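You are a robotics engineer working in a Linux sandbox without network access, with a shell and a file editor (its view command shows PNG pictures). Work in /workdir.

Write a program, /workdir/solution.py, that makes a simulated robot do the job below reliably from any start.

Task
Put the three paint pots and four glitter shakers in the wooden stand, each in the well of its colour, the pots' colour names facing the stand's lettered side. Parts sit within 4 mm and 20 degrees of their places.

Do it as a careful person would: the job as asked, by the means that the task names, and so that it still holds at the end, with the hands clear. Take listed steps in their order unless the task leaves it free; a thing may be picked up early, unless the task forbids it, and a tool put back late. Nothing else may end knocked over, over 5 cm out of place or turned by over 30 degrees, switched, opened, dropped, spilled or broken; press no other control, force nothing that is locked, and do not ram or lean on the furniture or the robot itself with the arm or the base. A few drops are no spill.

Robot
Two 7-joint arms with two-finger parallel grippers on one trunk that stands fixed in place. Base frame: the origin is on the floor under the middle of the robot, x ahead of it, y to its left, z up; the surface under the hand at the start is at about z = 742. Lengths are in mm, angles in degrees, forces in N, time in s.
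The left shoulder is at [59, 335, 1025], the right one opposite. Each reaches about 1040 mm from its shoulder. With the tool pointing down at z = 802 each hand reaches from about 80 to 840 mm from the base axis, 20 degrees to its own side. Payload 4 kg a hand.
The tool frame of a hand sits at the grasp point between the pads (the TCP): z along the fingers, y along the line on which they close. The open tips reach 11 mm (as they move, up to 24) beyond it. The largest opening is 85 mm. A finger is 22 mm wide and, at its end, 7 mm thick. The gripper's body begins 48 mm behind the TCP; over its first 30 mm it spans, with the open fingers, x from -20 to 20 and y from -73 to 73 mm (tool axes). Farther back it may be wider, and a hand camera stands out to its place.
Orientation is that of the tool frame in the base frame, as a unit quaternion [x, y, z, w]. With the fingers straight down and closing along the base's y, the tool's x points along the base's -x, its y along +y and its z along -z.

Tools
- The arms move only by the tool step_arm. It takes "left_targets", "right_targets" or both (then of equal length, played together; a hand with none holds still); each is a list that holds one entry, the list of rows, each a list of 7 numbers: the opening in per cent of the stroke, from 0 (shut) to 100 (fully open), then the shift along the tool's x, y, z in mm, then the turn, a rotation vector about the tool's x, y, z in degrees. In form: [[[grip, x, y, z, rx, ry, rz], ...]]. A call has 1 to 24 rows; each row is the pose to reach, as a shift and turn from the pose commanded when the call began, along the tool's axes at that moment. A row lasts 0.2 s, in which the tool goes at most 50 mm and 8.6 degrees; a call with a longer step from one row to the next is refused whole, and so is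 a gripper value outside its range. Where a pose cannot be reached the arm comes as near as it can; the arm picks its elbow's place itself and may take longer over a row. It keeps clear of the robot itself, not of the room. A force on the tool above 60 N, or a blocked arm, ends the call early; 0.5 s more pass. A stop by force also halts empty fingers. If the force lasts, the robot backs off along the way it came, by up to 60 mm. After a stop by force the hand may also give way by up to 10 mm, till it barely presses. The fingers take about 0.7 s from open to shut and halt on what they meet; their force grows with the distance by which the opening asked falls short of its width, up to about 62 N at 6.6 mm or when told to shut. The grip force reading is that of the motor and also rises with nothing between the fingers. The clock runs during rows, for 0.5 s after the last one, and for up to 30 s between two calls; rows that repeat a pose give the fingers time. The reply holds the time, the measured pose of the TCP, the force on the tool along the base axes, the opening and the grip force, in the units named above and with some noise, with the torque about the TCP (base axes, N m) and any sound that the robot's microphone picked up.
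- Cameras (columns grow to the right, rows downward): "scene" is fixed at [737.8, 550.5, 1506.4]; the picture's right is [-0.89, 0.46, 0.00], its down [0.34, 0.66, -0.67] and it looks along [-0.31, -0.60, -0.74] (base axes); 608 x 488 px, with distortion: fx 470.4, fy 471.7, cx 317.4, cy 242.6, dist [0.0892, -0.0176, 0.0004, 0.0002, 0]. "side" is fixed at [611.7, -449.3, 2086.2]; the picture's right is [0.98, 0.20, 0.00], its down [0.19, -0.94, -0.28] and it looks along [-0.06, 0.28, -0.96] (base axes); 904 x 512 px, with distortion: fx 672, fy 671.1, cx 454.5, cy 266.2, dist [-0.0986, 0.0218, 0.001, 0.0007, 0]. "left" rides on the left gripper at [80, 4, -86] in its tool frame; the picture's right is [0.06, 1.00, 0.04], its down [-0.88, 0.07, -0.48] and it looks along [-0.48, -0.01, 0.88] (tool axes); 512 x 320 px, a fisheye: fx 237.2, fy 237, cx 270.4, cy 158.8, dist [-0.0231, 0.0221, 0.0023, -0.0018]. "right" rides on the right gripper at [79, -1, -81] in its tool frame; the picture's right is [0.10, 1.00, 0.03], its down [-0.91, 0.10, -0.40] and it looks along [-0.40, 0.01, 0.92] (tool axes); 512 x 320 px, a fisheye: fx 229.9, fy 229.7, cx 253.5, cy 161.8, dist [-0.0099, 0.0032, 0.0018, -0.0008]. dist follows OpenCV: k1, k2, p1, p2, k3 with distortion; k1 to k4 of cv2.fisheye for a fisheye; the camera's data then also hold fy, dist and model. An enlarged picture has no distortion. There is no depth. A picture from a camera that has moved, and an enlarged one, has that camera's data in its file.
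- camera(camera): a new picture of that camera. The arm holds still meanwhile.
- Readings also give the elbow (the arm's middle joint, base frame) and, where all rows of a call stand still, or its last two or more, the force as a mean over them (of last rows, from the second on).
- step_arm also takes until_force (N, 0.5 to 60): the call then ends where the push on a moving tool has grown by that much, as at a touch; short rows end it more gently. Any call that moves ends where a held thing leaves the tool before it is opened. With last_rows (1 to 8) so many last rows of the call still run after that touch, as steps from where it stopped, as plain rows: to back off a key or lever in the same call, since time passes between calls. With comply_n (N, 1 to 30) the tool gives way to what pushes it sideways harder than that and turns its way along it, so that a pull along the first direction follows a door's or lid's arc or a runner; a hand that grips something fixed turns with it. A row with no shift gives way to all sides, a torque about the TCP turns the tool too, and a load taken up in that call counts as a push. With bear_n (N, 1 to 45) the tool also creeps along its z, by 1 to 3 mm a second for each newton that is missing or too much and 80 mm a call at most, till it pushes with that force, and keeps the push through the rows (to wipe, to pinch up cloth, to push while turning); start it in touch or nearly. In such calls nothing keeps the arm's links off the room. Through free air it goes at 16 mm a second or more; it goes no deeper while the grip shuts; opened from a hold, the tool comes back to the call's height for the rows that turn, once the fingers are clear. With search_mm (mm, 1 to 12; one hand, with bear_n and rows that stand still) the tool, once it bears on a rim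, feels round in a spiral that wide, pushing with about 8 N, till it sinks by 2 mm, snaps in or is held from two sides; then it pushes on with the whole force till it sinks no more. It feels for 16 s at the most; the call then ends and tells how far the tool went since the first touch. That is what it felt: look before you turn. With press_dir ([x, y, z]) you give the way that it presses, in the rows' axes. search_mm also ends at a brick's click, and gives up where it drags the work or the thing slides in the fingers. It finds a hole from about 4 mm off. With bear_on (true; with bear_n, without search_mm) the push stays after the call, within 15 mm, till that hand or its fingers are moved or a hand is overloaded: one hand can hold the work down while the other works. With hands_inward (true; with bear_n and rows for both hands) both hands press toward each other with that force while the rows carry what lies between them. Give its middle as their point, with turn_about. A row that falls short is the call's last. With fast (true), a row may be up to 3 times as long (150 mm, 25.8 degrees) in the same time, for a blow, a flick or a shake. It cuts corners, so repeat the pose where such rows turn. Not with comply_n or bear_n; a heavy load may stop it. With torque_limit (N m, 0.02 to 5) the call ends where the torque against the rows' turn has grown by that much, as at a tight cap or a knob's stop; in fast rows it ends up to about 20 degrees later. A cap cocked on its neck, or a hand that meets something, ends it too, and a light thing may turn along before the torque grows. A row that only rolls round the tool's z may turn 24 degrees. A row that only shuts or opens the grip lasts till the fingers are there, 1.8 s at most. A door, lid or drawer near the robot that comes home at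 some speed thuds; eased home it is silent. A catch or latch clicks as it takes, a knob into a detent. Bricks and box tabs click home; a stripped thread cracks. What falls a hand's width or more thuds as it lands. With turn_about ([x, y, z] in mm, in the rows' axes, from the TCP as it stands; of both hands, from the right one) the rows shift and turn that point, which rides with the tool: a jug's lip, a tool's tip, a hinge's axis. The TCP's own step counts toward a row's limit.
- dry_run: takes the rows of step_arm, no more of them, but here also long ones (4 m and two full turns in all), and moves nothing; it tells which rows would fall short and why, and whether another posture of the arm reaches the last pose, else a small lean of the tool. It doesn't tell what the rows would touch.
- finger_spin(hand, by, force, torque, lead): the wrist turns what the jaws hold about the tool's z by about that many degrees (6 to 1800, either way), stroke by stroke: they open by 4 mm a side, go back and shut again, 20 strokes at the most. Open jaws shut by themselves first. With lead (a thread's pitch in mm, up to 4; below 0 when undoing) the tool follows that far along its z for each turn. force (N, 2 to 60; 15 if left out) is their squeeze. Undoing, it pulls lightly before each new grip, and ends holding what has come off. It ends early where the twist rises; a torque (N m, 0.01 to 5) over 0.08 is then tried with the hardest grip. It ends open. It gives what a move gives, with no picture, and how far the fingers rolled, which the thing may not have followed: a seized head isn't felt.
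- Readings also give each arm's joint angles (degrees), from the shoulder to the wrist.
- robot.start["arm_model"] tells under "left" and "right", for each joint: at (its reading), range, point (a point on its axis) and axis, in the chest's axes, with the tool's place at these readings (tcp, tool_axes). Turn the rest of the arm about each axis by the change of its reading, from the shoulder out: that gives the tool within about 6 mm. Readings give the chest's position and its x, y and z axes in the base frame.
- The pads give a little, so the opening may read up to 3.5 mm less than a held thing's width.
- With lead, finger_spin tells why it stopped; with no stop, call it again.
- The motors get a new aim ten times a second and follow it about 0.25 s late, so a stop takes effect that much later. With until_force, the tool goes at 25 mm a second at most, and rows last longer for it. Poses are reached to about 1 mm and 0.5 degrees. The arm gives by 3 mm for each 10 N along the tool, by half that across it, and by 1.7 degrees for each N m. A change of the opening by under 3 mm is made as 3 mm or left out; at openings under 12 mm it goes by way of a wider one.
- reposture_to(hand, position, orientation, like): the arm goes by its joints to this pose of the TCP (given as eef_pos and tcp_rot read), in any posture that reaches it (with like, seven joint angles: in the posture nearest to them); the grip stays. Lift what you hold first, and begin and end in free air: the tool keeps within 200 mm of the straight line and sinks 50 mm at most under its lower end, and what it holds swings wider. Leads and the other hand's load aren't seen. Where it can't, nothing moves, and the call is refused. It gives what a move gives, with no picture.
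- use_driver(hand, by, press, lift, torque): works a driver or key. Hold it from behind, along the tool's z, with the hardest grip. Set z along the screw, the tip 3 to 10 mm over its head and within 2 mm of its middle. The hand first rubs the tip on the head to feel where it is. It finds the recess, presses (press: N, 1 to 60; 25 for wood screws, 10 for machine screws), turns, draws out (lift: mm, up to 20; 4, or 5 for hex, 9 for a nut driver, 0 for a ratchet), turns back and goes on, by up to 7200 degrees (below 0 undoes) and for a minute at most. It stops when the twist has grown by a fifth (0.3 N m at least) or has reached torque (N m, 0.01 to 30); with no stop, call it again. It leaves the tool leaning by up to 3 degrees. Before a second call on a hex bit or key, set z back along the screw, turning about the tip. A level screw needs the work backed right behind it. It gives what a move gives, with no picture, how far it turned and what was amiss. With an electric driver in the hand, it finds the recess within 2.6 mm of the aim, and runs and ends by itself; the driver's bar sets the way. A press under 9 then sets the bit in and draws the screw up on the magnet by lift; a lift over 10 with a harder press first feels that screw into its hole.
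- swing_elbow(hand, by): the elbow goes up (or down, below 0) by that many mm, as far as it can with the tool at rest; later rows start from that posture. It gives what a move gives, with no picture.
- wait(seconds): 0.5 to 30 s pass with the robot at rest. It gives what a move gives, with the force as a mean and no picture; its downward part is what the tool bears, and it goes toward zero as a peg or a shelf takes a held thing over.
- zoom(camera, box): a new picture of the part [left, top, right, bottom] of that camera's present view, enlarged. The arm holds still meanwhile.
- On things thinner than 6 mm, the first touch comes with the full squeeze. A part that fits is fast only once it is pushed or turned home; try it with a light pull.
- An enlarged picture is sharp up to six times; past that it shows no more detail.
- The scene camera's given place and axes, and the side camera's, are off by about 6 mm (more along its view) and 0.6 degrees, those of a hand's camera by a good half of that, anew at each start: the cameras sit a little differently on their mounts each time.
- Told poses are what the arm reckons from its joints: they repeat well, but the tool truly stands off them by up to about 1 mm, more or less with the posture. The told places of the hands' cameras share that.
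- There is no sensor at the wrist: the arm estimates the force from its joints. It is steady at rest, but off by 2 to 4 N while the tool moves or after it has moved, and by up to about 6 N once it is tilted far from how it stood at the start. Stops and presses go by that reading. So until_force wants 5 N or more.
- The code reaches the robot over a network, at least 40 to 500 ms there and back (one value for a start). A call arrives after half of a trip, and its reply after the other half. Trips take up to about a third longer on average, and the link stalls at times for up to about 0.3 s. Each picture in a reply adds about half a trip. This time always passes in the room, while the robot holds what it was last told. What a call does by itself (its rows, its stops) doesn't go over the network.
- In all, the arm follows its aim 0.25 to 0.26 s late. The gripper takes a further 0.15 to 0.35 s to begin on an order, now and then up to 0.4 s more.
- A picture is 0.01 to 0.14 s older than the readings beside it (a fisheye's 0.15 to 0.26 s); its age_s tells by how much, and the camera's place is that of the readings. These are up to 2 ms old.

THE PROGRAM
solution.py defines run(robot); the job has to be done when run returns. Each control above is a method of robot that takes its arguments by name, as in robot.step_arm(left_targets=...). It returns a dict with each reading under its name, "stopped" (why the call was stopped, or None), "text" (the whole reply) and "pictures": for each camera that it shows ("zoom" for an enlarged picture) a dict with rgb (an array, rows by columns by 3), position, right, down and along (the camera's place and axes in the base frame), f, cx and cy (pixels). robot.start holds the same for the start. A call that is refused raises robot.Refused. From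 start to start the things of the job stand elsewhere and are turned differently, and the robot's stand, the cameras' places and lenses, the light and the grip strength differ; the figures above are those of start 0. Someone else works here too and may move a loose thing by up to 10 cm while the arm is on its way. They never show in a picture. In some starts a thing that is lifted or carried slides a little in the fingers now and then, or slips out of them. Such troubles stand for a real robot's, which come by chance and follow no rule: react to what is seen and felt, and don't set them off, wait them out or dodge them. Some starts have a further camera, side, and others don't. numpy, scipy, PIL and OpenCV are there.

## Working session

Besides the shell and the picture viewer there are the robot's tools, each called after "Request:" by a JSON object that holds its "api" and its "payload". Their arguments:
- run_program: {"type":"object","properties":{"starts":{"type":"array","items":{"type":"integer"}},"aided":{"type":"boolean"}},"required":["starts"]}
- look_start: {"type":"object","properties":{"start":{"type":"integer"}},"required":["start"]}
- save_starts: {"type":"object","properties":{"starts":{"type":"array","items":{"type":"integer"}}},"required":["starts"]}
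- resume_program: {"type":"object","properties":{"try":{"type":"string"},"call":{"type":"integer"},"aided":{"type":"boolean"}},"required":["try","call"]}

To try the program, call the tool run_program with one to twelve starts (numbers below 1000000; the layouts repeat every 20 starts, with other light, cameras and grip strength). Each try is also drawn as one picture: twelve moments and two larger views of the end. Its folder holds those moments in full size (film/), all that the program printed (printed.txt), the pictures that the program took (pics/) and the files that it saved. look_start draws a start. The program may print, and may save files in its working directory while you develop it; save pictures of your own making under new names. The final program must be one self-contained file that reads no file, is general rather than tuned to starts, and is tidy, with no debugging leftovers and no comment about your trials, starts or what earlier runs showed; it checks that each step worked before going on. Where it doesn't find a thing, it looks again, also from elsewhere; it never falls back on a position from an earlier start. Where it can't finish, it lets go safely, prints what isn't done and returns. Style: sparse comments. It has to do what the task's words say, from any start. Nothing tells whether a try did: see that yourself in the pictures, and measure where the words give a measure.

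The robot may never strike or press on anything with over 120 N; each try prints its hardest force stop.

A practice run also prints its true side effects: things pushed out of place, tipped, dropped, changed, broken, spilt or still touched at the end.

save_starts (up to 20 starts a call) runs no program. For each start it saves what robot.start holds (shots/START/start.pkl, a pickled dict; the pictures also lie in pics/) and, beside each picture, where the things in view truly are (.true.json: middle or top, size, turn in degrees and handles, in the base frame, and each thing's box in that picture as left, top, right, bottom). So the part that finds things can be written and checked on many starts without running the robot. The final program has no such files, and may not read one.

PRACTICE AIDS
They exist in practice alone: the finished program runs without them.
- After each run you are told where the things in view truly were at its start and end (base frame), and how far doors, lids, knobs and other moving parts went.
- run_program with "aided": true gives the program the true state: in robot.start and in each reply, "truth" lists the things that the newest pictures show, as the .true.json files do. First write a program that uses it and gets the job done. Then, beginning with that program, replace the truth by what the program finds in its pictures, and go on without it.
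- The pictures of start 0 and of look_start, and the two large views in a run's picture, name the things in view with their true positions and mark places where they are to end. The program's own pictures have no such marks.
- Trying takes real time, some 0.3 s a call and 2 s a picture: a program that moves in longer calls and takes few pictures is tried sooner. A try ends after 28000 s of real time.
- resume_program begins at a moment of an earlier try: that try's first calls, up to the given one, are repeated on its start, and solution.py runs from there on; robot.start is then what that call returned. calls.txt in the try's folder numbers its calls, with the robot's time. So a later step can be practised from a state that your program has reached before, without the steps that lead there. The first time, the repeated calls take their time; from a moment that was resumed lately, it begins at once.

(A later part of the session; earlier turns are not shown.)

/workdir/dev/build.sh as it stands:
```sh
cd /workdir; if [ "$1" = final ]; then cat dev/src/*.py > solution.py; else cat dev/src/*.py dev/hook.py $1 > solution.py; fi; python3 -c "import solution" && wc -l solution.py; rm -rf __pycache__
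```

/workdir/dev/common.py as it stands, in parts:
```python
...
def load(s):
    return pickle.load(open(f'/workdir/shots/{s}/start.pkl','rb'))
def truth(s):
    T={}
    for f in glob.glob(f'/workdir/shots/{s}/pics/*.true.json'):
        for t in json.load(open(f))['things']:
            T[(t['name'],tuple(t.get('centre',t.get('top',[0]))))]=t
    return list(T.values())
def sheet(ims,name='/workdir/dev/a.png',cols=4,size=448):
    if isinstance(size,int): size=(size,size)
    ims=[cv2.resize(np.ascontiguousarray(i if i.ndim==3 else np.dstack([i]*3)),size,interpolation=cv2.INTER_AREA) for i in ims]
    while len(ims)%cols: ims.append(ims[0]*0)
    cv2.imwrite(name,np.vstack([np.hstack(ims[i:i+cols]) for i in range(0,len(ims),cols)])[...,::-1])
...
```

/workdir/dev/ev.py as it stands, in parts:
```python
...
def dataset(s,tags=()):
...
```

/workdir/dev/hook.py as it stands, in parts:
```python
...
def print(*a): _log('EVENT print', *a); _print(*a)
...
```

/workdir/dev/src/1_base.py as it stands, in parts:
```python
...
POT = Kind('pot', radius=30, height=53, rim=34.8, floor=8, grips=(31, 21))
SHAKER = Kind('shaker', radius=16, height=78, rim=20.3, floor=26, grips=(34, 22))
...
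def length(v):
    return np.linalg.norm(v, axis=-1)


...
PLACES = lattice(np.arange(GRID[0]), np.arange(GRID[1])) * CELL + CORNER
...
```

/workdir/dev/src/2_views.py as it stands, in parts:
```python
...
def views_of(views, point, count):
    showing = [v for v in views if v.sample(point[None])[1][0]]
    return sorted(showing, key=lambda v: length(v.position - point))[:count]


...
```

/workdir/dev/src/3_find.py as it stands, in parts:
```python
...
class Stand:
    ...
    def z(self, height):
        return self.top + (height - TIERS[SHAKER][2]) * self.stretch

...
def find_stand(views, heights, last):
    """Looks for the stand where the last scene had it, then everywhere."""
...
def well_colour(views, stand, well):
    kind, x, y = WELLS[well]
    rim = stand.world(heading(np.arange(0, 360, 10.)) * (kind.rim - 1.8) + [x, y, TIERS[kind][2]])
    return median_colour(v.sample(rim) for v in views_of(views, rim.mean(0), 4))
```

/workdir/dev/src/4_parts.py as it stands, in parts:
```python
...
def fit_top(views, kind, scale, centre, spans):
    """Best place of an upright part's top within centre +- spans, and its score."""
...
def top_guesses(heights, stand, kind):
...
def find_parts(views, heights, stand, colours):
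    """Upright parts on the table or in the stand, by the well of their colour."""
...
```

```bash
cd /workdir; sh dev/build.sh final; cat dev/ev.py dev/t12.py dev/common.py dev/rep.py; ls runs; du -sh runs; df -h . | tail -1
```

```text
1212 solution.py
import sys,time,glob; sys.path.insert(0,'/workdir/dev')
from common import *
exec(''.join(open(f).read() for f in sorted(glob.glob('/workdir/dev/src/*.py'))))
import os
def mkview(p,cal=None,keep=True):
    v=View(p,p['hand'],np.array(p['tcp']),Rotation.from_quat(p['rot']).as_matrix(),p['width']); v.p=p; v.rgb=p["rgb"] if keep else p.pop("rgb") is None
    if cal: v.correct(cal[v.hand])
    return v
def dataset(s,tags=()):
    D=run_pics(s,['survey',*tags]); S=[p for p in D['pics'] if p['tag']=='survey'][:36]; V=[mkview(p) for p in S]
    f=f'/workdir/dev/cache_{s}.pkl'
    if os.path.exists(f): cal,H=pickle.load(open(f,'rb'))
    else:
        cal=calibrate(V)
        for v in V: v.correct(cal[v.hand])
        H=height_map([(V[i],V[i+2]) for i in range(36) if i%4<2]); pickle.dump((cal,H),open(f,'wb'))
    for v in V: v.correct(cal[v.hand])
    T={t['name']:t for p in S for t in p['truth'] or []}
    return D,V,cal,H,T
OLD=(100,102,121,103,124,105,106,127,108,109,110)
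np.set_printoptions(suppress=True,linewidth=200,precision=2)
DBG=[]
def scene_of(s,tags=()):
    D,V,cal,H,T=dataset(s,tags); st=Stand(**pickle.load(open(f'/workdir/dev/stand_{s}.pkl','rb'))); PP=pickle.load(open(f'/workdir/dev/parts_{s}.pkl','rb'))
    sc=Scene(V,H,st,{i:Part(WELLS[i][0],top,col,(T[n]['yaw']-90)%360) for n,(i,top,col) in PP.items()}); sc.names={i:n for n,(i,_,_) in PP.items()}
    return D,cal,T,sc
def scene2(s,tags=()):
    D,V,cal,H,T=dataset(s,tags); f=f'/workdir/dev/sc_{s}.pkl'
    if not os.path.exists(f):
        st=find_stand(V,H,None); col=[well_colour(V,st,w) for w in range(7)]; P=find_parts(V,H,st,col)
        pickle.dump((vars(st),{w:(p.top,p.colour) for w,p in P.items()}),open(f,'wb'))
    st,P=pickle.load(open(f,'rb'))
    return D,cal,T,Scene(V,H,Stand(**st),{w:Part(WELLS[w][0],*p,band_colours(views_of(V,p[0],14),WELLS[w][0],Stand(**st),p[0])) for w,p in P.items()})
def scene3(s,k=-1):
    """first scene and the k-th survey"""
    D,cal,T,sc=scene2(s); S=[p for p in D['pics'] if p['tag']=='survey']; k%=len(S)//36; S=S[36*k:36*k+36]
    V=[mkview(p,cal) for p in S]; f=f'/workdir/dev/sc3_{s}_{k}.pkl'
    if not os.path.exists(f):
        H=height_map([(V[i],V[i+2]) for i in range(36) if i%4<2]); st=find_stand(V,H,sc); pickle.dump((H,vars(st)),open(f,'wb'))
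    H,st=pickle.load(open(f,'rb'))
    return sc,V,H,Stand(**st),{t['name']:t for p in S for t in p['truth'] or []},T
from ev import *
ims=[]
for s in (300,301,306,311):
    sc,V,H,st,T,T0=scene3(s); H0=pickle.load(open(f'cache_{s}.pkl','rb'))[1]
    col=[well_colour(sc.views,sc.stand,w) for w in range(7)]; sn=Scene(V,H,st,find_parts(V,H,st,col)); print({w:(q.top.round(),round(colour_gap(q.colour,sc.parts[w].colour),2)) for w,q in sn.parts.items()})
    ex=np.maximum.reduce([ndimage.maximum_filter(sc.others,5),sn.shapes(PLACES,margin=6),np.full(GRID,st.z(6))])
    for w,p in sc.parts.items():
        n=min([n for n in T0 if n.startswith('pot of') or n.endswith('shaker')],key=lambda n:length(p.top[:2]-T0[n]['centre'][:2])); t=T[n]
        c=np.array(t['centre'],float); dz=c[2]-T0[n]['centre'][2]
        if abs(dz)<1 or (abs(dz-8)<1.5 and 'pot' in n) or any(length(c[:2]-st.seat(w)[:2])<3 for w in range(3,7)): continue
        new=(H>np.maximum(sc.others,st.heights(PLACES,4))+10)&(H>st.z(18))&(length(PLACES-c[:2])<45); t0=time.time()
        q,sco=find_fallen(V,H,st,p,ex); fp=find_fallen(V,H,st,p,ex+999*(length(PLACES-c[:2])<48))[1]; mid=q.top-q.axis*p.kind.height*st.stretch/2
        flip=fit_pose(views_of(V,c,8),p,st,mid,-q.axis)[1]
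        oth=max(fit_pose(views_of(V,c,8),o,st,mid,q.axis)[1] for o in sc.parts.values() if o is not p and o.kind is p.kind)
        print(s,n[:13],'%.2f flip %.2f other %.2f false %.2f'%(sco,flip,oth,fp),(mid-c).round(1),round(np.degrees(np.arccos(q.axis[2]))),round(bearing(q.axis)),t['yaw'],round(time.time()-t0))
        v=views_of(V,c,1)[0]; im=v.rgb.copy(); a=unit(np.cross(q.axis,[.1,.2,.97])); ring=heading(np.arange(0,360,15.))[:,:2]@np.array([a,np.cross(q.axis,a)])*p.kind.radius*st.scale
        o=v.project(c)-50; im=cv2.warpAffine(im,np.float32([[3,0,-3*o[0]],[0,3,-3*o[1]]]),(300,300),flags=cv2.INTER_CUBIC)
        for e,col in ((q.top,(0,255,0)),(2*mid-q.top,(255,0,255))): cv2.polylines(im,[np.int32((v.project(e+ring)-o)*3)],True,col,1)
        ims.append(im)
sheet(ims,cols=6,size=250)
import json,pickle,glob,numpy as np,cv2
def load(s):
    return pickle.load(open(f'/workdir/shots/{s}/start.pkl','rb'))
def truth(s):
    T={}
    for f in glob.glob(f'/workdir/shots/{s}/pics/*.true.json'):
        for t in json.load(open(f))['things']:
            T[(t['name'],tuple(t.get('centre',t.get('top',[0]))))]=t
    return list(T.values())
def sheet(ims,name='/workdir/dev/a.png',cols=4,size=448):
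    if isinstance(size,int): size=(size,size)
    ims=[cv2.resize(np.ascontiguousarray(i if i.ndim==3 else np.dstack([i]*3)),size,interpolation=cv2.INTER_AREA) for i in ims]
    while len(ims)%cols: ims.append(ims[0]*0)
    cv2.imwrite(name,np.vstack([np.hstack(ims[i:i+cols]) for i in range(0,len(ims),cols)])[...,::-1])
def proj(c,P):
    X=(np.asarray(P,float)-c['position'])@np.array([c['right'],c['down'],c['along']]).T
    return X[...,:2]/X[...,2:]*c['f']+[c['cx'],c['cy']]
def samp(c,P):
    uv=proj(c,P).astype(np.float32); return cv2.remap(c['rgb'],uv[...,0],uv[...,1],cv2.INTER_LINEAR)
def run_pics(run,tags=None):
    run=glob.glob(f'/workdir/runs/*_start{run}')[-1] if isinstance(run,int) else run
    D=pickle.load(open(run+'/d.pkl','rb')); F=sorted(glob.glob(run+'/pics/*_zoom.png'))
    assert len(F)==len(D['pics']),(len(F),len(D['pics']))
    for p,f in zip(D['pics'],F):
        if tags is None or p['tag'] in tags: p['rgb']=cv2.imread(f)[...,::-1].copy()
    return D
import sys,glob,re; sys.path.insert(0,'/workdir/dev')
from common import *
ims=[]
for r in sorted(glob.glob(f'/workdir/runs/{sys.argv[1]}_*')):
    L=open(r+'/log.txt').read().split('\n'); sl=[]; sp={}; st=[]
    num=lambda s:[float(x) for x in re.search(r'\[(.*?)\]',s).group(1).split()]
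    for l in L:
        if l.startswith('  TOOK'): z=num(l)[2]; sl.append([-z,-z])
        if l.startswith('  HOLD'): sl[-1][1]=min(sl[-1][1],-num(l)[2])
        if l.startswith('  SPOT'): sp.setdefault(l.split()[1],[]).append(float(l.split(']')[1].split()[0]))
        if l.startswith('  STAND'): st.append(float(l.split(']')[1].split()[0]))
    print(r[-3:],'slides',[(a,b) for a,b in sl if a-b>3],{k:min(v) for k,v in sp.items()},'stand',min(st),'moves',len(sl))
    ims.append(cv2.imread(sorted(glob.glob(r+'/pics/*_zoom.png'))[-1])[...,::-1])
sheet(ims,cols=5 if len(ims)<11 else 6,size=300)
002_start0
003_start0
004_start0
005_start20
006_start101
006_start104
006_start107
007_start100
007_start102
008_start103
008_start105
008_start106
008_start108
008_start109
008_start110
008_start121
008_start124
008_start127
009_start103
009_start111
010_start103
010_start112
010_start113
010_start114
010_start115
010_start116
010_start117
010_start118
010_start119
011_start112
011_start115
011_start119
011_start200
011_start201
011_start202
011_start204
011_start205
011_start206
011_start207
012_start10216
012_start11217
012_start12218
012_start13212
012_start14215
012_start3203
012_start4208
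012_start5209
012_start6210
012_start7211
012_start8213
012_start9214
013_start300
013_start301
013_start306
013_start311
2.5G	runs
/dev/vda        252G  4.0G   78G   5% /
```

```bash
cd /workdir/dev; cat > t21.py <<'E'
from ev import *
for s in map(int,sys.argv[1:]):
    D,V,cal,H,T=dataset(s); st=find_stand(V,H,None); col=[well_colour(V,st,w) for w in range(7)]
    P=find_parts(V,H,st,col)
    print(s,len(P),{w:(p.top[:2].round().tolist(), np.round(np.percentile((H-p.top[2])[length(PLACES-p.top[:2])<p.kind.radius],[20,50,80])).tolist()) for w,p in sorted(P.items())})
E
python3 t21.py 4208 8213; grep -h "PART" ../runs/012_start4208/log.txt; head -20 ../runs/012_start4208/printed.txt
```

```text
4208 6 {0: ([629.0, -371.0], [-2.0, -1.0, 1.0]), 1: ([456.0, -20.0], [-2.0, 0.0, 3.0]), 2: ([732.0, 350.0], [-4.0, -2.0, 0.0]), 3: ([771.0, 249.0], [-2.0, -0.0, 0.0]), 4: ([454.0, -250.0], [0.0, 1.0, 1.0]), 6: ([501.0, -393.0], [-1.0, 1.0, 2.0])}
8213 6 {0: ([532.0, 240.0], [-5.0, -4.0, -3.0]), 1: ([373.0, -300.0], [5.0, 6.0, 8.0]), 2: ([413.0, -409.0], [-9.0, -7.0, -4.0]), 3: ([647.0, 278.0], [-6.0, -5.0, -3.0]), 4: ([405.0, -510.0], [-11.0, -7.0, -4.0]), 6: ([404.0, -192.0], [0.0, 2.0, 3.0])}
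  PART 0 [ 628.5 -371.   796.4] [185.7  96.4  87.9] 0.12 None None
  PART 1 [455.9 -20.5 796.4] [212.7 213.4 203.4] 0.03 None None
  PART 2 [732.2 349.6 796.4] [132.2 116.2 124.7] 0.04 None None
  PART 3 [770.6 249.1 821.3] [ 88.2 127.1 118.8] 0.11 None None
  PART 4 [ 453.7 -250.2  821.3] [157.5 140.7  88.2] 0.11 None None
  PART 6 [ 500.9 -392.5  821.3] [102.6  89.   73.4] 0.10 None None
  PART 0 [609.8  53.5 804.4] [187.5  96.3  86.7] 0.13 None None
  PART 1 [625.6 -19.8 804.4] [210.1 211.9 202.3] 0.03 None None
  PART 2 [641.2 -92.8 804.4] [131.  118.9 131.2] 0.07 None None
  PART 3 [668.8  76.8 847.2] [ 87.7 114.9 104.7] 0.12 None None
  PART 4 [681.2  21.3 847.2] [143.  128.8  83.6] 0.12 None None
  PART 5 [636.9 270.3 821.3] [170.5 123.8 125.5] 0.08 None None
  PART 6 [704.5 -88.2 847.2] [92.7 85.4 71.4] 0.06 None None
```

```bash
cd /workdir/dev; cat > t22.py <<'E'
from ev import *
ims=[]
for s in map(int,sys.argv[1:]):
    D,V,cal,H,T=dataset(s); st=find_stand(V,H,None); print(cal, st)
    im=cv2.applyColorMap(np.uint8(np.clip((H-st.z(0)+10)*2.2,0,255)),cv2.COLORMAP_TURBO)[80:400,60:660][::-1,::-1,::-1]; ims.append(im)
    for k in (POT,SHAKER):
        for g,span in top_guesses(H,st,k):
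            near=views_of(V,g,8); top,sc=fit_top(near,k,st.scale,g,np.diag([span,span,4])); print(k.name,g.round(),(top-g).round(1),round(sc,2))
sheet(ims,cols=1,size=(1200,640))
E
python3 t22.py 4208 8213
```

```text
{'left': array([ 2.85,  1.47, -1.33, -0.06,  0.24, -0.39]), 'right': array([-4.17, -1.37,  2.05, -0.06,  0.18, -0.12])} Stand(x=np.float64(652.748947951922), y=np.float64(-13.364444443894666), yaw=np.float64(282.6077382557983), scale=np.float64(0.9998255807632596), top=np.float64(793.2961228476831), stretch=np.float64(0.9939116633233803))
pot [454. -18. 796.] [ 1.8 -2.5 -0. ] 0.68
pot [ 626. -372.  796.] [ 2.5  0.9 -0.2] 0.57
pot [728. 348. 796.] [4.2 1.5 0.8] 0.51
pot [ 796. -474.  796.] [-14.1  -4.2  -0.6] 0.34
pot [ 700. -424.  796.] [ 9.2  5.9 -0.1] 0.21
pot [ 758. -388.  796.] [-1.  -6.6  0.1] 0.22
pot [ 752. -494.  796.] [-10.5   5.2  -1.2] 0.28
pot [ 796. -420.  796.] [-1.3 -1.2 -1.3] 0.32
pot [ 704. -468.  796.] [5.3 6.1 1. ] 0.23
pot [ 722. -394.  796.] [-6.4  8.9 -1.9] 0.24
pot [ 710. -126.  796.] [-0.1  8.9  3.8] 0.21
pot [886. -98. 796.] [-8.3  8.8 -3.1] 0.26
pot [654. 112. 796.] [-8.5  2.9 -7.2] 0.25
shaker [ 452. -250.  821.] [ 1.7 -0.3 -0.4] 0.89
shaker [ 500. -392.  821.] [ 0.9 -0.6  0.3] 0.88
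shaker [770. 248. 821.] [0.5 1.  0. ] 0.82
shaker [894. 170. 821.] [-7.2 -8.7 -4.9] 0.15
shaker [870. -72. 821.] [-4.8  7.3  0.8] 0.12
shaker [496. 362. 821.] [ 6.   8.1 -4.1] 0.08
shaker [ 766. -244.  821.] [-8.1 -9.3 -1.5] 0.1
shaker [ 684. -226.  821.] [-0.4 -2.6  1.5] 0.12
shaker [ 492. -374.  821.] [ -3.5 -10.2   1.3] 0.1
shaker [676. 202. 821.] [ 2.2 -4.8  0.9] 0.15
shaker [520. 344. 821.] [ 3.4  5.7 -3.4] 0.06
shaker [ 482. -400.  821.] [-5.8  6.  -1.4] 0.1
shaker [ 444. -232.  821.] [ 5.1 -1.4 -2. ] 0.08
shaker [886. 152. 821.] [-6.7  9.4 -5.8] 0.16
shaker [ 614. -310.  821.] [8.5 0.3 1.4] 0.12
shaker [ 460. -268.  821.] [-5.7  8.1 -0.8] 0.13
{'left': array([-3.43, -0.33,  1.19,  0.05,  0.05, -0.13]), 'right': array([ 2.88, -4.01,  4.18,  0.34,  0.07, -0.12])} Stand(x=np.float64(469.5680884918268), y=np.float64(-27.744801223139316), yaw=np.float64(282.3636697029916), scale=np.float64(0.999359709869846), top=np.float64(788.882301837994), stretch=np.float64(0.9858994447057327))
pot [530. 238. 792.] [ 2.   2.  -0.5] 0.51
pot [ 372. -300.  792.] [0.9 0.2 0.2] 0.65
pot [ 418. -406.  792.] [-4.9 -2.7 -0.8] 0.46
pot [ 508. -470.  792.] [ 4.9  9.3 -5.5] 0.2
pot [ 590. -476.  792.] [-2.9 -1.4 -1.3] 0.24
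pot [ 552. -442.  792.] [-0.4 -5.  -3.7] 0.23
pot [826. 200. 792.] [-4.5 -7.1  5.6] 0.21
pot [ 754. -136.  792.] [1.2 9.1 4.6] 0.24
pot [ 716. -150.  792.] [-9.1  8.  -4. ] 0.25
pot [ 408. -296.  792.] [ 8.5  8.2 -1.1] 0.16
pot [ 528. -140.  792.] [-8.9 -9.4 -1.5] 0.21
pot [ 588. -440.  792.] [ 8.1  2.6 -1.8] 0.21
shaker [ 404. -194.  816.] [0.2 2.3 0.8] 0.85
shaker [648. 280. 816.] [-1.4 -2.   1.1] 0.72
shaker [788. 200. 816.] [-9.3  1.6  4.2] 0.14
shaker [ 402. -516.  816.] [3.4 5.6 0.5] 0.79
shaker [744. -92. 816.] [-9.3 -9.5  4.8] 0.16
shaker [ 758. -106.  816.] [-2.8 -8.2 -2.7] 0.15
shaker [550. 116. 816.] [-4.1  7.9  3.4] 0.1
shaker [ 410. -498.  816.] [-4.9 -9.  -0.2] 0.17
shaker [770. 208. 816.] [ 8.5 -6.4  4.5] 0.14
shaker [796. 182. 816.] [-3.   3.7 -4.7] 0.1
shaker [558. 154. 816.] [-3.2  9.2 -5.3] 0.16
shaker [ 396. -176.  816.] [ 4.6 -0.7  1.9] 0.12
```

View /workdir/dev/a.png

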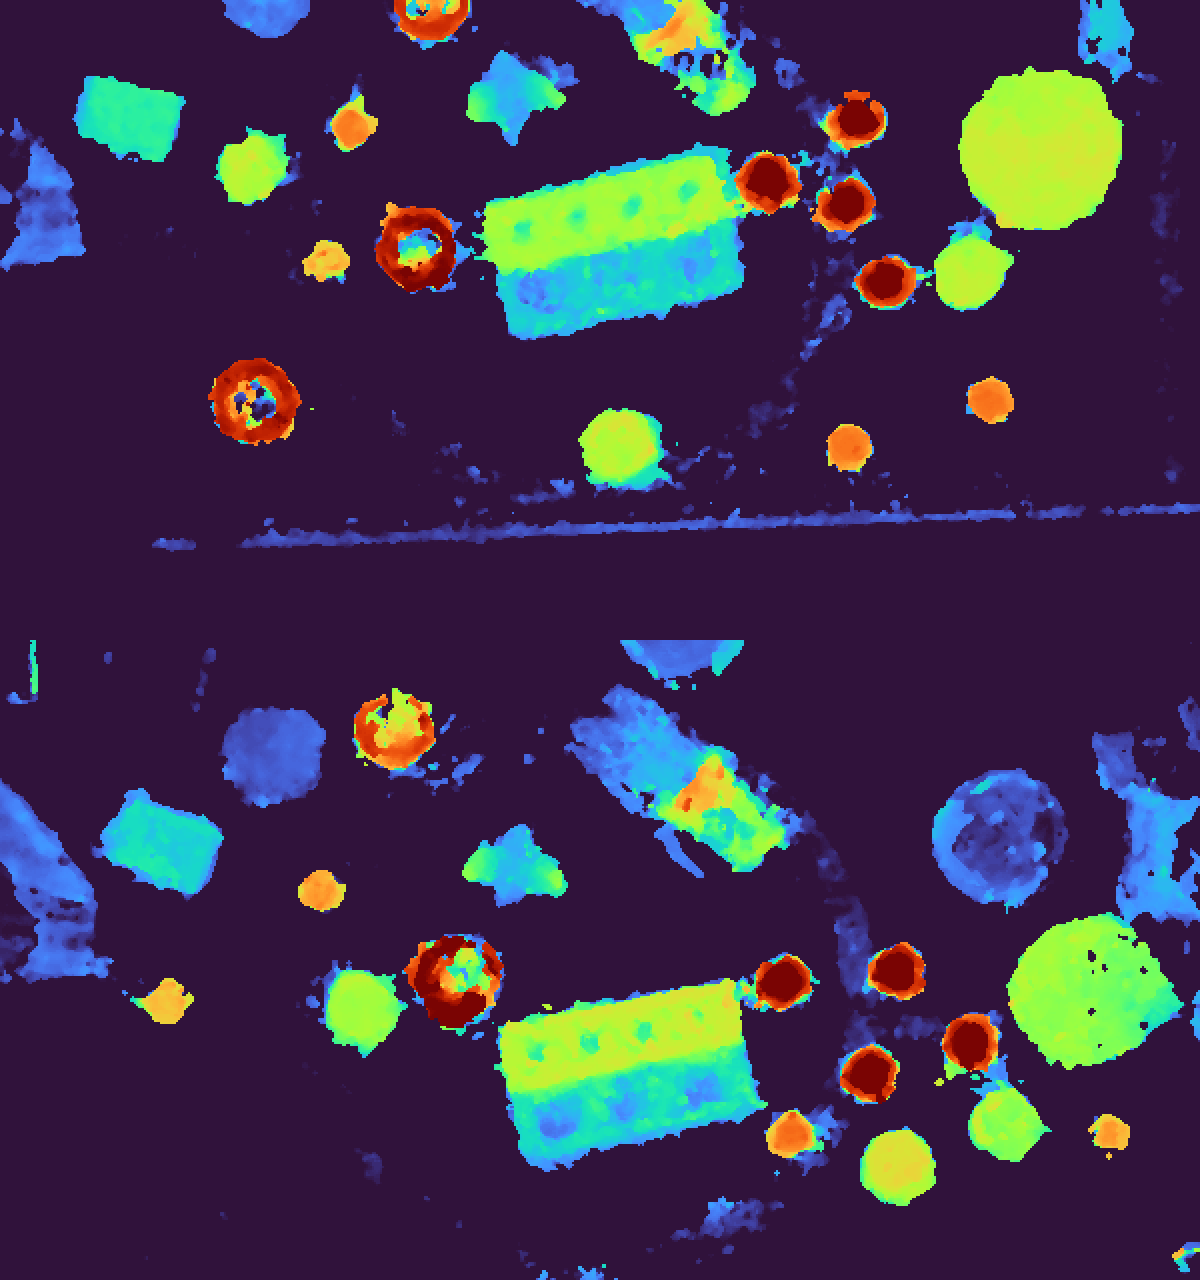

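```bash
cd /workdir/dev; head -8 ../runs/012_start8213/calls.txt | cut -c1-150; cat > t23.py <<'E'
from ev import *
import re
for s in (4208,8213,6210,300,301,306,311,113,114,116,117,118,103):
    r=glob.glob(f'/workdir/runs/*_start{s}')[-1]
    L=open(r+'/calls.txt').read().split('\n')
    D=pickle.load(open(r+'/d.pkl','rb'))
    cal,H=pickle.load(open(f'cache_{s}.pkl','rb'))
    P=[np.array([float(x) for x in re.search(r'\[(.*?)\]',l).group(1).split()]) for l in open(r+'/log.txt') if 'PART' in l][:6]
    print(s,[p.get('age_s') for p in D['pics'][:4]],[round(float(np.median((H-p[2])[length(PLACES-p[:2])<14]))) for p in P], np.diff([p['t'] for p in D['pics'][:12:2]]).round(2))
E
python3 t23.py
```

```text
1 3.8 s step_arm
2 7.7 s step_arm
3 10.7 s step_arm
4 10.8 s zoom
5 10.9 s zoom
6 11.9 s step_arm
7 12.0 s zoom
8 12.1 s zoom
4208 [0.251, 0.227, 0.228, 0.228] [0, -1, 0, 0, 1, 1] [2.1 3.4 2.  3.4 1.4]
8213 [0.23, 0.202, 0.215, 0.235] [-4, 7, -7, -4, -5, 3] [1.2 2.4 1.2 2.4 1.8]
6210 [0.221, 0.2, 0.194, 0.196] [-8, -7, -5, 1, 0, -2] [1.3 2.4 1.2 2.5 1. ]
300 [0.195, 0.162, 0.207, 0.187] [1, 0, 3, 1, 5, 1] [1.3 2.6 1.2 2.5 2. ]
301 [0.236, 0.194, 0.229, 0.167] [-2, 0, -6, -4, -4, 0] [1.4 2.7 1.8 3.  1.5]
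306 [0.185, 0.168, 0.191, 0.174] [-2, -1, 0, -4, -2, -1] [1.2 2.5 1.3 2.5 1.1]
311 [0.249, 0.195, 0.234, 0.204] [5, -4, -3, 2, -3, 3] [1.2 2.5 1.2 2.5 1. ]
113 [0.235, 0.222, 0.245, 0.222] [1, -2, -1, 2, -3, 1] [2.3 3.4 2.2 3.5 2.1]
114 [0.175, 0.211, 0.203, 0.216] [0, 8, -4, 3, -6, -6] [1.2 2.4 1.2 2.5 1.1]
116 [0.172, 0.166, 0.185, 0.169] [-1, 3, 3, 0, -1, 1] [1.5 3.  1.5 2.9 1.5]
117 [0.254, 0.183, 0.232, 0.185] [-3, -2, -4, 1, 1, 1] [2.  3.1 2.  3.3 1.7]
118 [0.184, 0.193, 0.172, 0.181] [-1, -3, -2, -1, -1, -1] [1.4 2.9 1.6 2.8 1.5]
103 [0.198, 0.208, 0.174, 0.196] [0, -1, 7, 1, -1, -2] [1.7 2.9 1.8 2.9 1.6]
```

```bash
cd /workdir/dev; python3 - <<'E'
from common import *
import collections
h=collections.defaultdict(list)
for s in range(20):
    T=truth(s); tb=[t for t in T if t['name']=='paint stand'][0]['foot_top_z'][0]; h['table'].append(tb)
    for t in T:
        if 'foot_top_z' in t and t['foot_top_z'][1]-tb>70: h[t['name']].append(round(t['foot_top_z'][1]-tb))
for k,v in h.items(): print(k,len(v),min(v),max(v))
E
grep -n -B12 -A6 "EVENT" ../runs/012_start6210/log.txt | cut -c1-170 | head -40
```

```text
table 20 692.0 744.0
teal glitter shaker 20 72 84
gold glitter shaker 20 72 84
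pink glitter shaker 20 72 84
black glitter shaker 20 72 84
bottle cap 66 117 127
bottle of orange paint 16 114 123
bottle of green paint 10 123 123
wooden stirring stick 19 123 151
bottle of yellow paint 9 117 123
brush jar 12 99 121
mixing beaker 2 100 100
bottle of blue paint 2 117 123
105-  STAND 48 [480.5  10.4 281.5  99.7 783.6  98. ] 0.59 None
106-    move l 1 [467.1 -67.8 947.7  12.2   0.2] [ 33  42 -23  67  16  74 113] [ 0.2  0.9 -0.6] 59.60 162.60 
107-    move l 1 [467.2 -67.8 947.5  11.6   0.2] [ 33  42 -23  67  16  74 114] [ 0.1  1.9 -0.8] 59.60 163.30 
108-    <genexpr> l 14 [467.5 -68.8 816.6  12.1  -0.3] [ 34  50 -20  76  18  57 111] [-0.6 -0.5  1.1] 59.60 169.10 
109-  SPOT check_hold 49 [467.8 -68.6 826.7] 0.49 None None
110-  HOLD pot [ -0.2   0.1 -10.1] 59.60
111-  STAND 49 [480.7  11.1 281.5  99.7 783.4  98. ] 0.59 None
112-    move l 1 [467.9 -68.4 817.2  12.1  -0.2] [ 34  50 -20  76  18  57 111] [-0.3 -0.6  1. ] 59.60 170.10 
113-    <genexpr> l 19 [468.2 -68.4 794.6  12.2   0.2] [ 34  52 -19  78  19  54 110] [0.  0.1 0.8] 59.60 172.70 stopped in row 10 (left hand): the force on the tool chang
114-  SPOT check_hold 50 [468.5 -68.8 804.9] 0.54 None None
115-  HOLD pot [ -0.2  -0.4 -10.3] 59.60
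116-    press l 5 [468.  -68.2 786.6  12.2   0.2] [ 34  52 -19  78  19  53 110] [ 0.6 -0.6  0.4] 59.60 174.50 
117:EVENT time_s: 174.5 | left joints allow a turn about the tool's z of: [90.0, -340.0]
118-  SPOT check_hold 51 [468.2 -68.3 797. ] 0.53 None None
119-  HOLD pot [ -0.2  -0.2 -10.4] 59.60
120-    grip l 2 [468.  -68.3 786.8  12.2   0.2] [ 34  52 -19  78  19  53 110] [ 0.8 -0.6  1.4] 65.60 176.00 
121-    move l 6 [467.9 -69.  845.7  12.2   0.2] [ 34  48 -21  75  18  60 111] [0.2 0.3 0.3] 65.60 178.50 
122-  SPOT transfer 52 [467.8 -68.6 795.4] 0.61 None None
123-  STAND 52 [480.4  10.4 281.4  99.7 783.   98. ] 0.60 None
--
233-MOVE 5 None left [309.1 -51.7 802.4  93.    0. ] [519.4  -9.2 827.8  93.    0. ] 29.50 -2.68
234-    move r 6 [ 507.9   44.4  999.8 -263.8    0.1] [  47   40   15   58   -9   83 -118] [-2.6  0.8 -0.1] 38.00 321.10 
235-    move r 24 [ 468.1 -499.6 1060.7 -100.     0. ] [-26  18  -4  81   1  80 102] [-0.9  0.4 -1.9] 38.00 326.40 
236-    move l 20 [ 307.2  -51.5  939.1 -267.2    0.3] [52 26 -8 94  4 61 26] [1.1 1.  0.3] 48.00 331.20 
237-  SPOT take 78 [309.6 -52.4 812. ] 0.95 None None
238-    move l 1 [ 309.4  -52.2  939.1 -266.8   -0.2] [51 26 -8 94  4 60 27] [0.3 0.  0.7] 48.00 332.20 
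239-    <genexpr> l 9 [ 309.9  -51.5  856.9 -267.    -0.1] [ 51  33  -8 100   5  48  26] [-0.5 -0.4  2.3] 48.00 336.10 
240-  SPOT take 79 [309.7 -51.9 812. ] 0.95 None None
241-    <genexpr> l 6 [ 309.6  -51.6  802.7 -267.    -0.1] [ 53  38  -5 103   5  39  26] [ 0.6 -0.2  2.8] 48.00 339.00 
242-    grip l 2 [ 309.6  -51.6  802.8 -267.    -0.1] [ 53  38  -5 103   5  39  26] [ 0.6 -0.2  3. ] 32.00 340.60 
243-  TOOK [ 0.3 -0.  -9.3]
244-    move l 9 [ 309.3  -51.4  939.3 -267.    -0.1] [51 26 -8 94  4 60 27] [0.5 0.2 0.3] 0.00 343.30 stopped in row 9 (left hand): the held thing left the tool; the com
245:EVENT time_s: 343.3 | left joints allow a turn about the tool's z of: [200.0, -240.0] | heard: thud | stopped in row 9 (left hand): the held thing left the tool; the 
246-    grip l 2 [ 309.3  -51.3  939.3 -267.    -0.1] [51 26 -8 94  4 61 27] [0.5 0.2 0.2] 38.00 344.90 
247:EVENT print Looking again: a move was stopped: stopped in row 9 (left hand): the held thing left the tool; the commanded pose is now the measured one
248-    move l 4 [ 309.   -51.5 1000.1 -267.    -0.2] [51 23 -8 87  3 71 28] [ 0.6 -0.1  0.3] 38.00 346.20 
249-    move l 20 [ 470.1  500.5 1059.6 -260.    -0.3] [-14  19  13  82  -4  80 107] [-1.3 -1.   0.8] 38.00 350.80 
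250-    move r 1 [ 469.4 -500.4 1059.8 -100.1    0. ] [-26  19  -4  81   1  80 101] [-1.1  0.8 -1.6] 38.00 351.60 
251-    move l 12 [ 388.9  162.6 1056.8   69.9    0.2] [19  9 -9 95  2 76 82] [0.1 0.9 0.6] 85.20 354.60 
252-    move r 12 [ 379.  -497.4 1046.7  -75.1   -8.1] [-38  12  -7  93  -4  80 137] [-1.7  0.  -0.6] 85.20 354.60 
```

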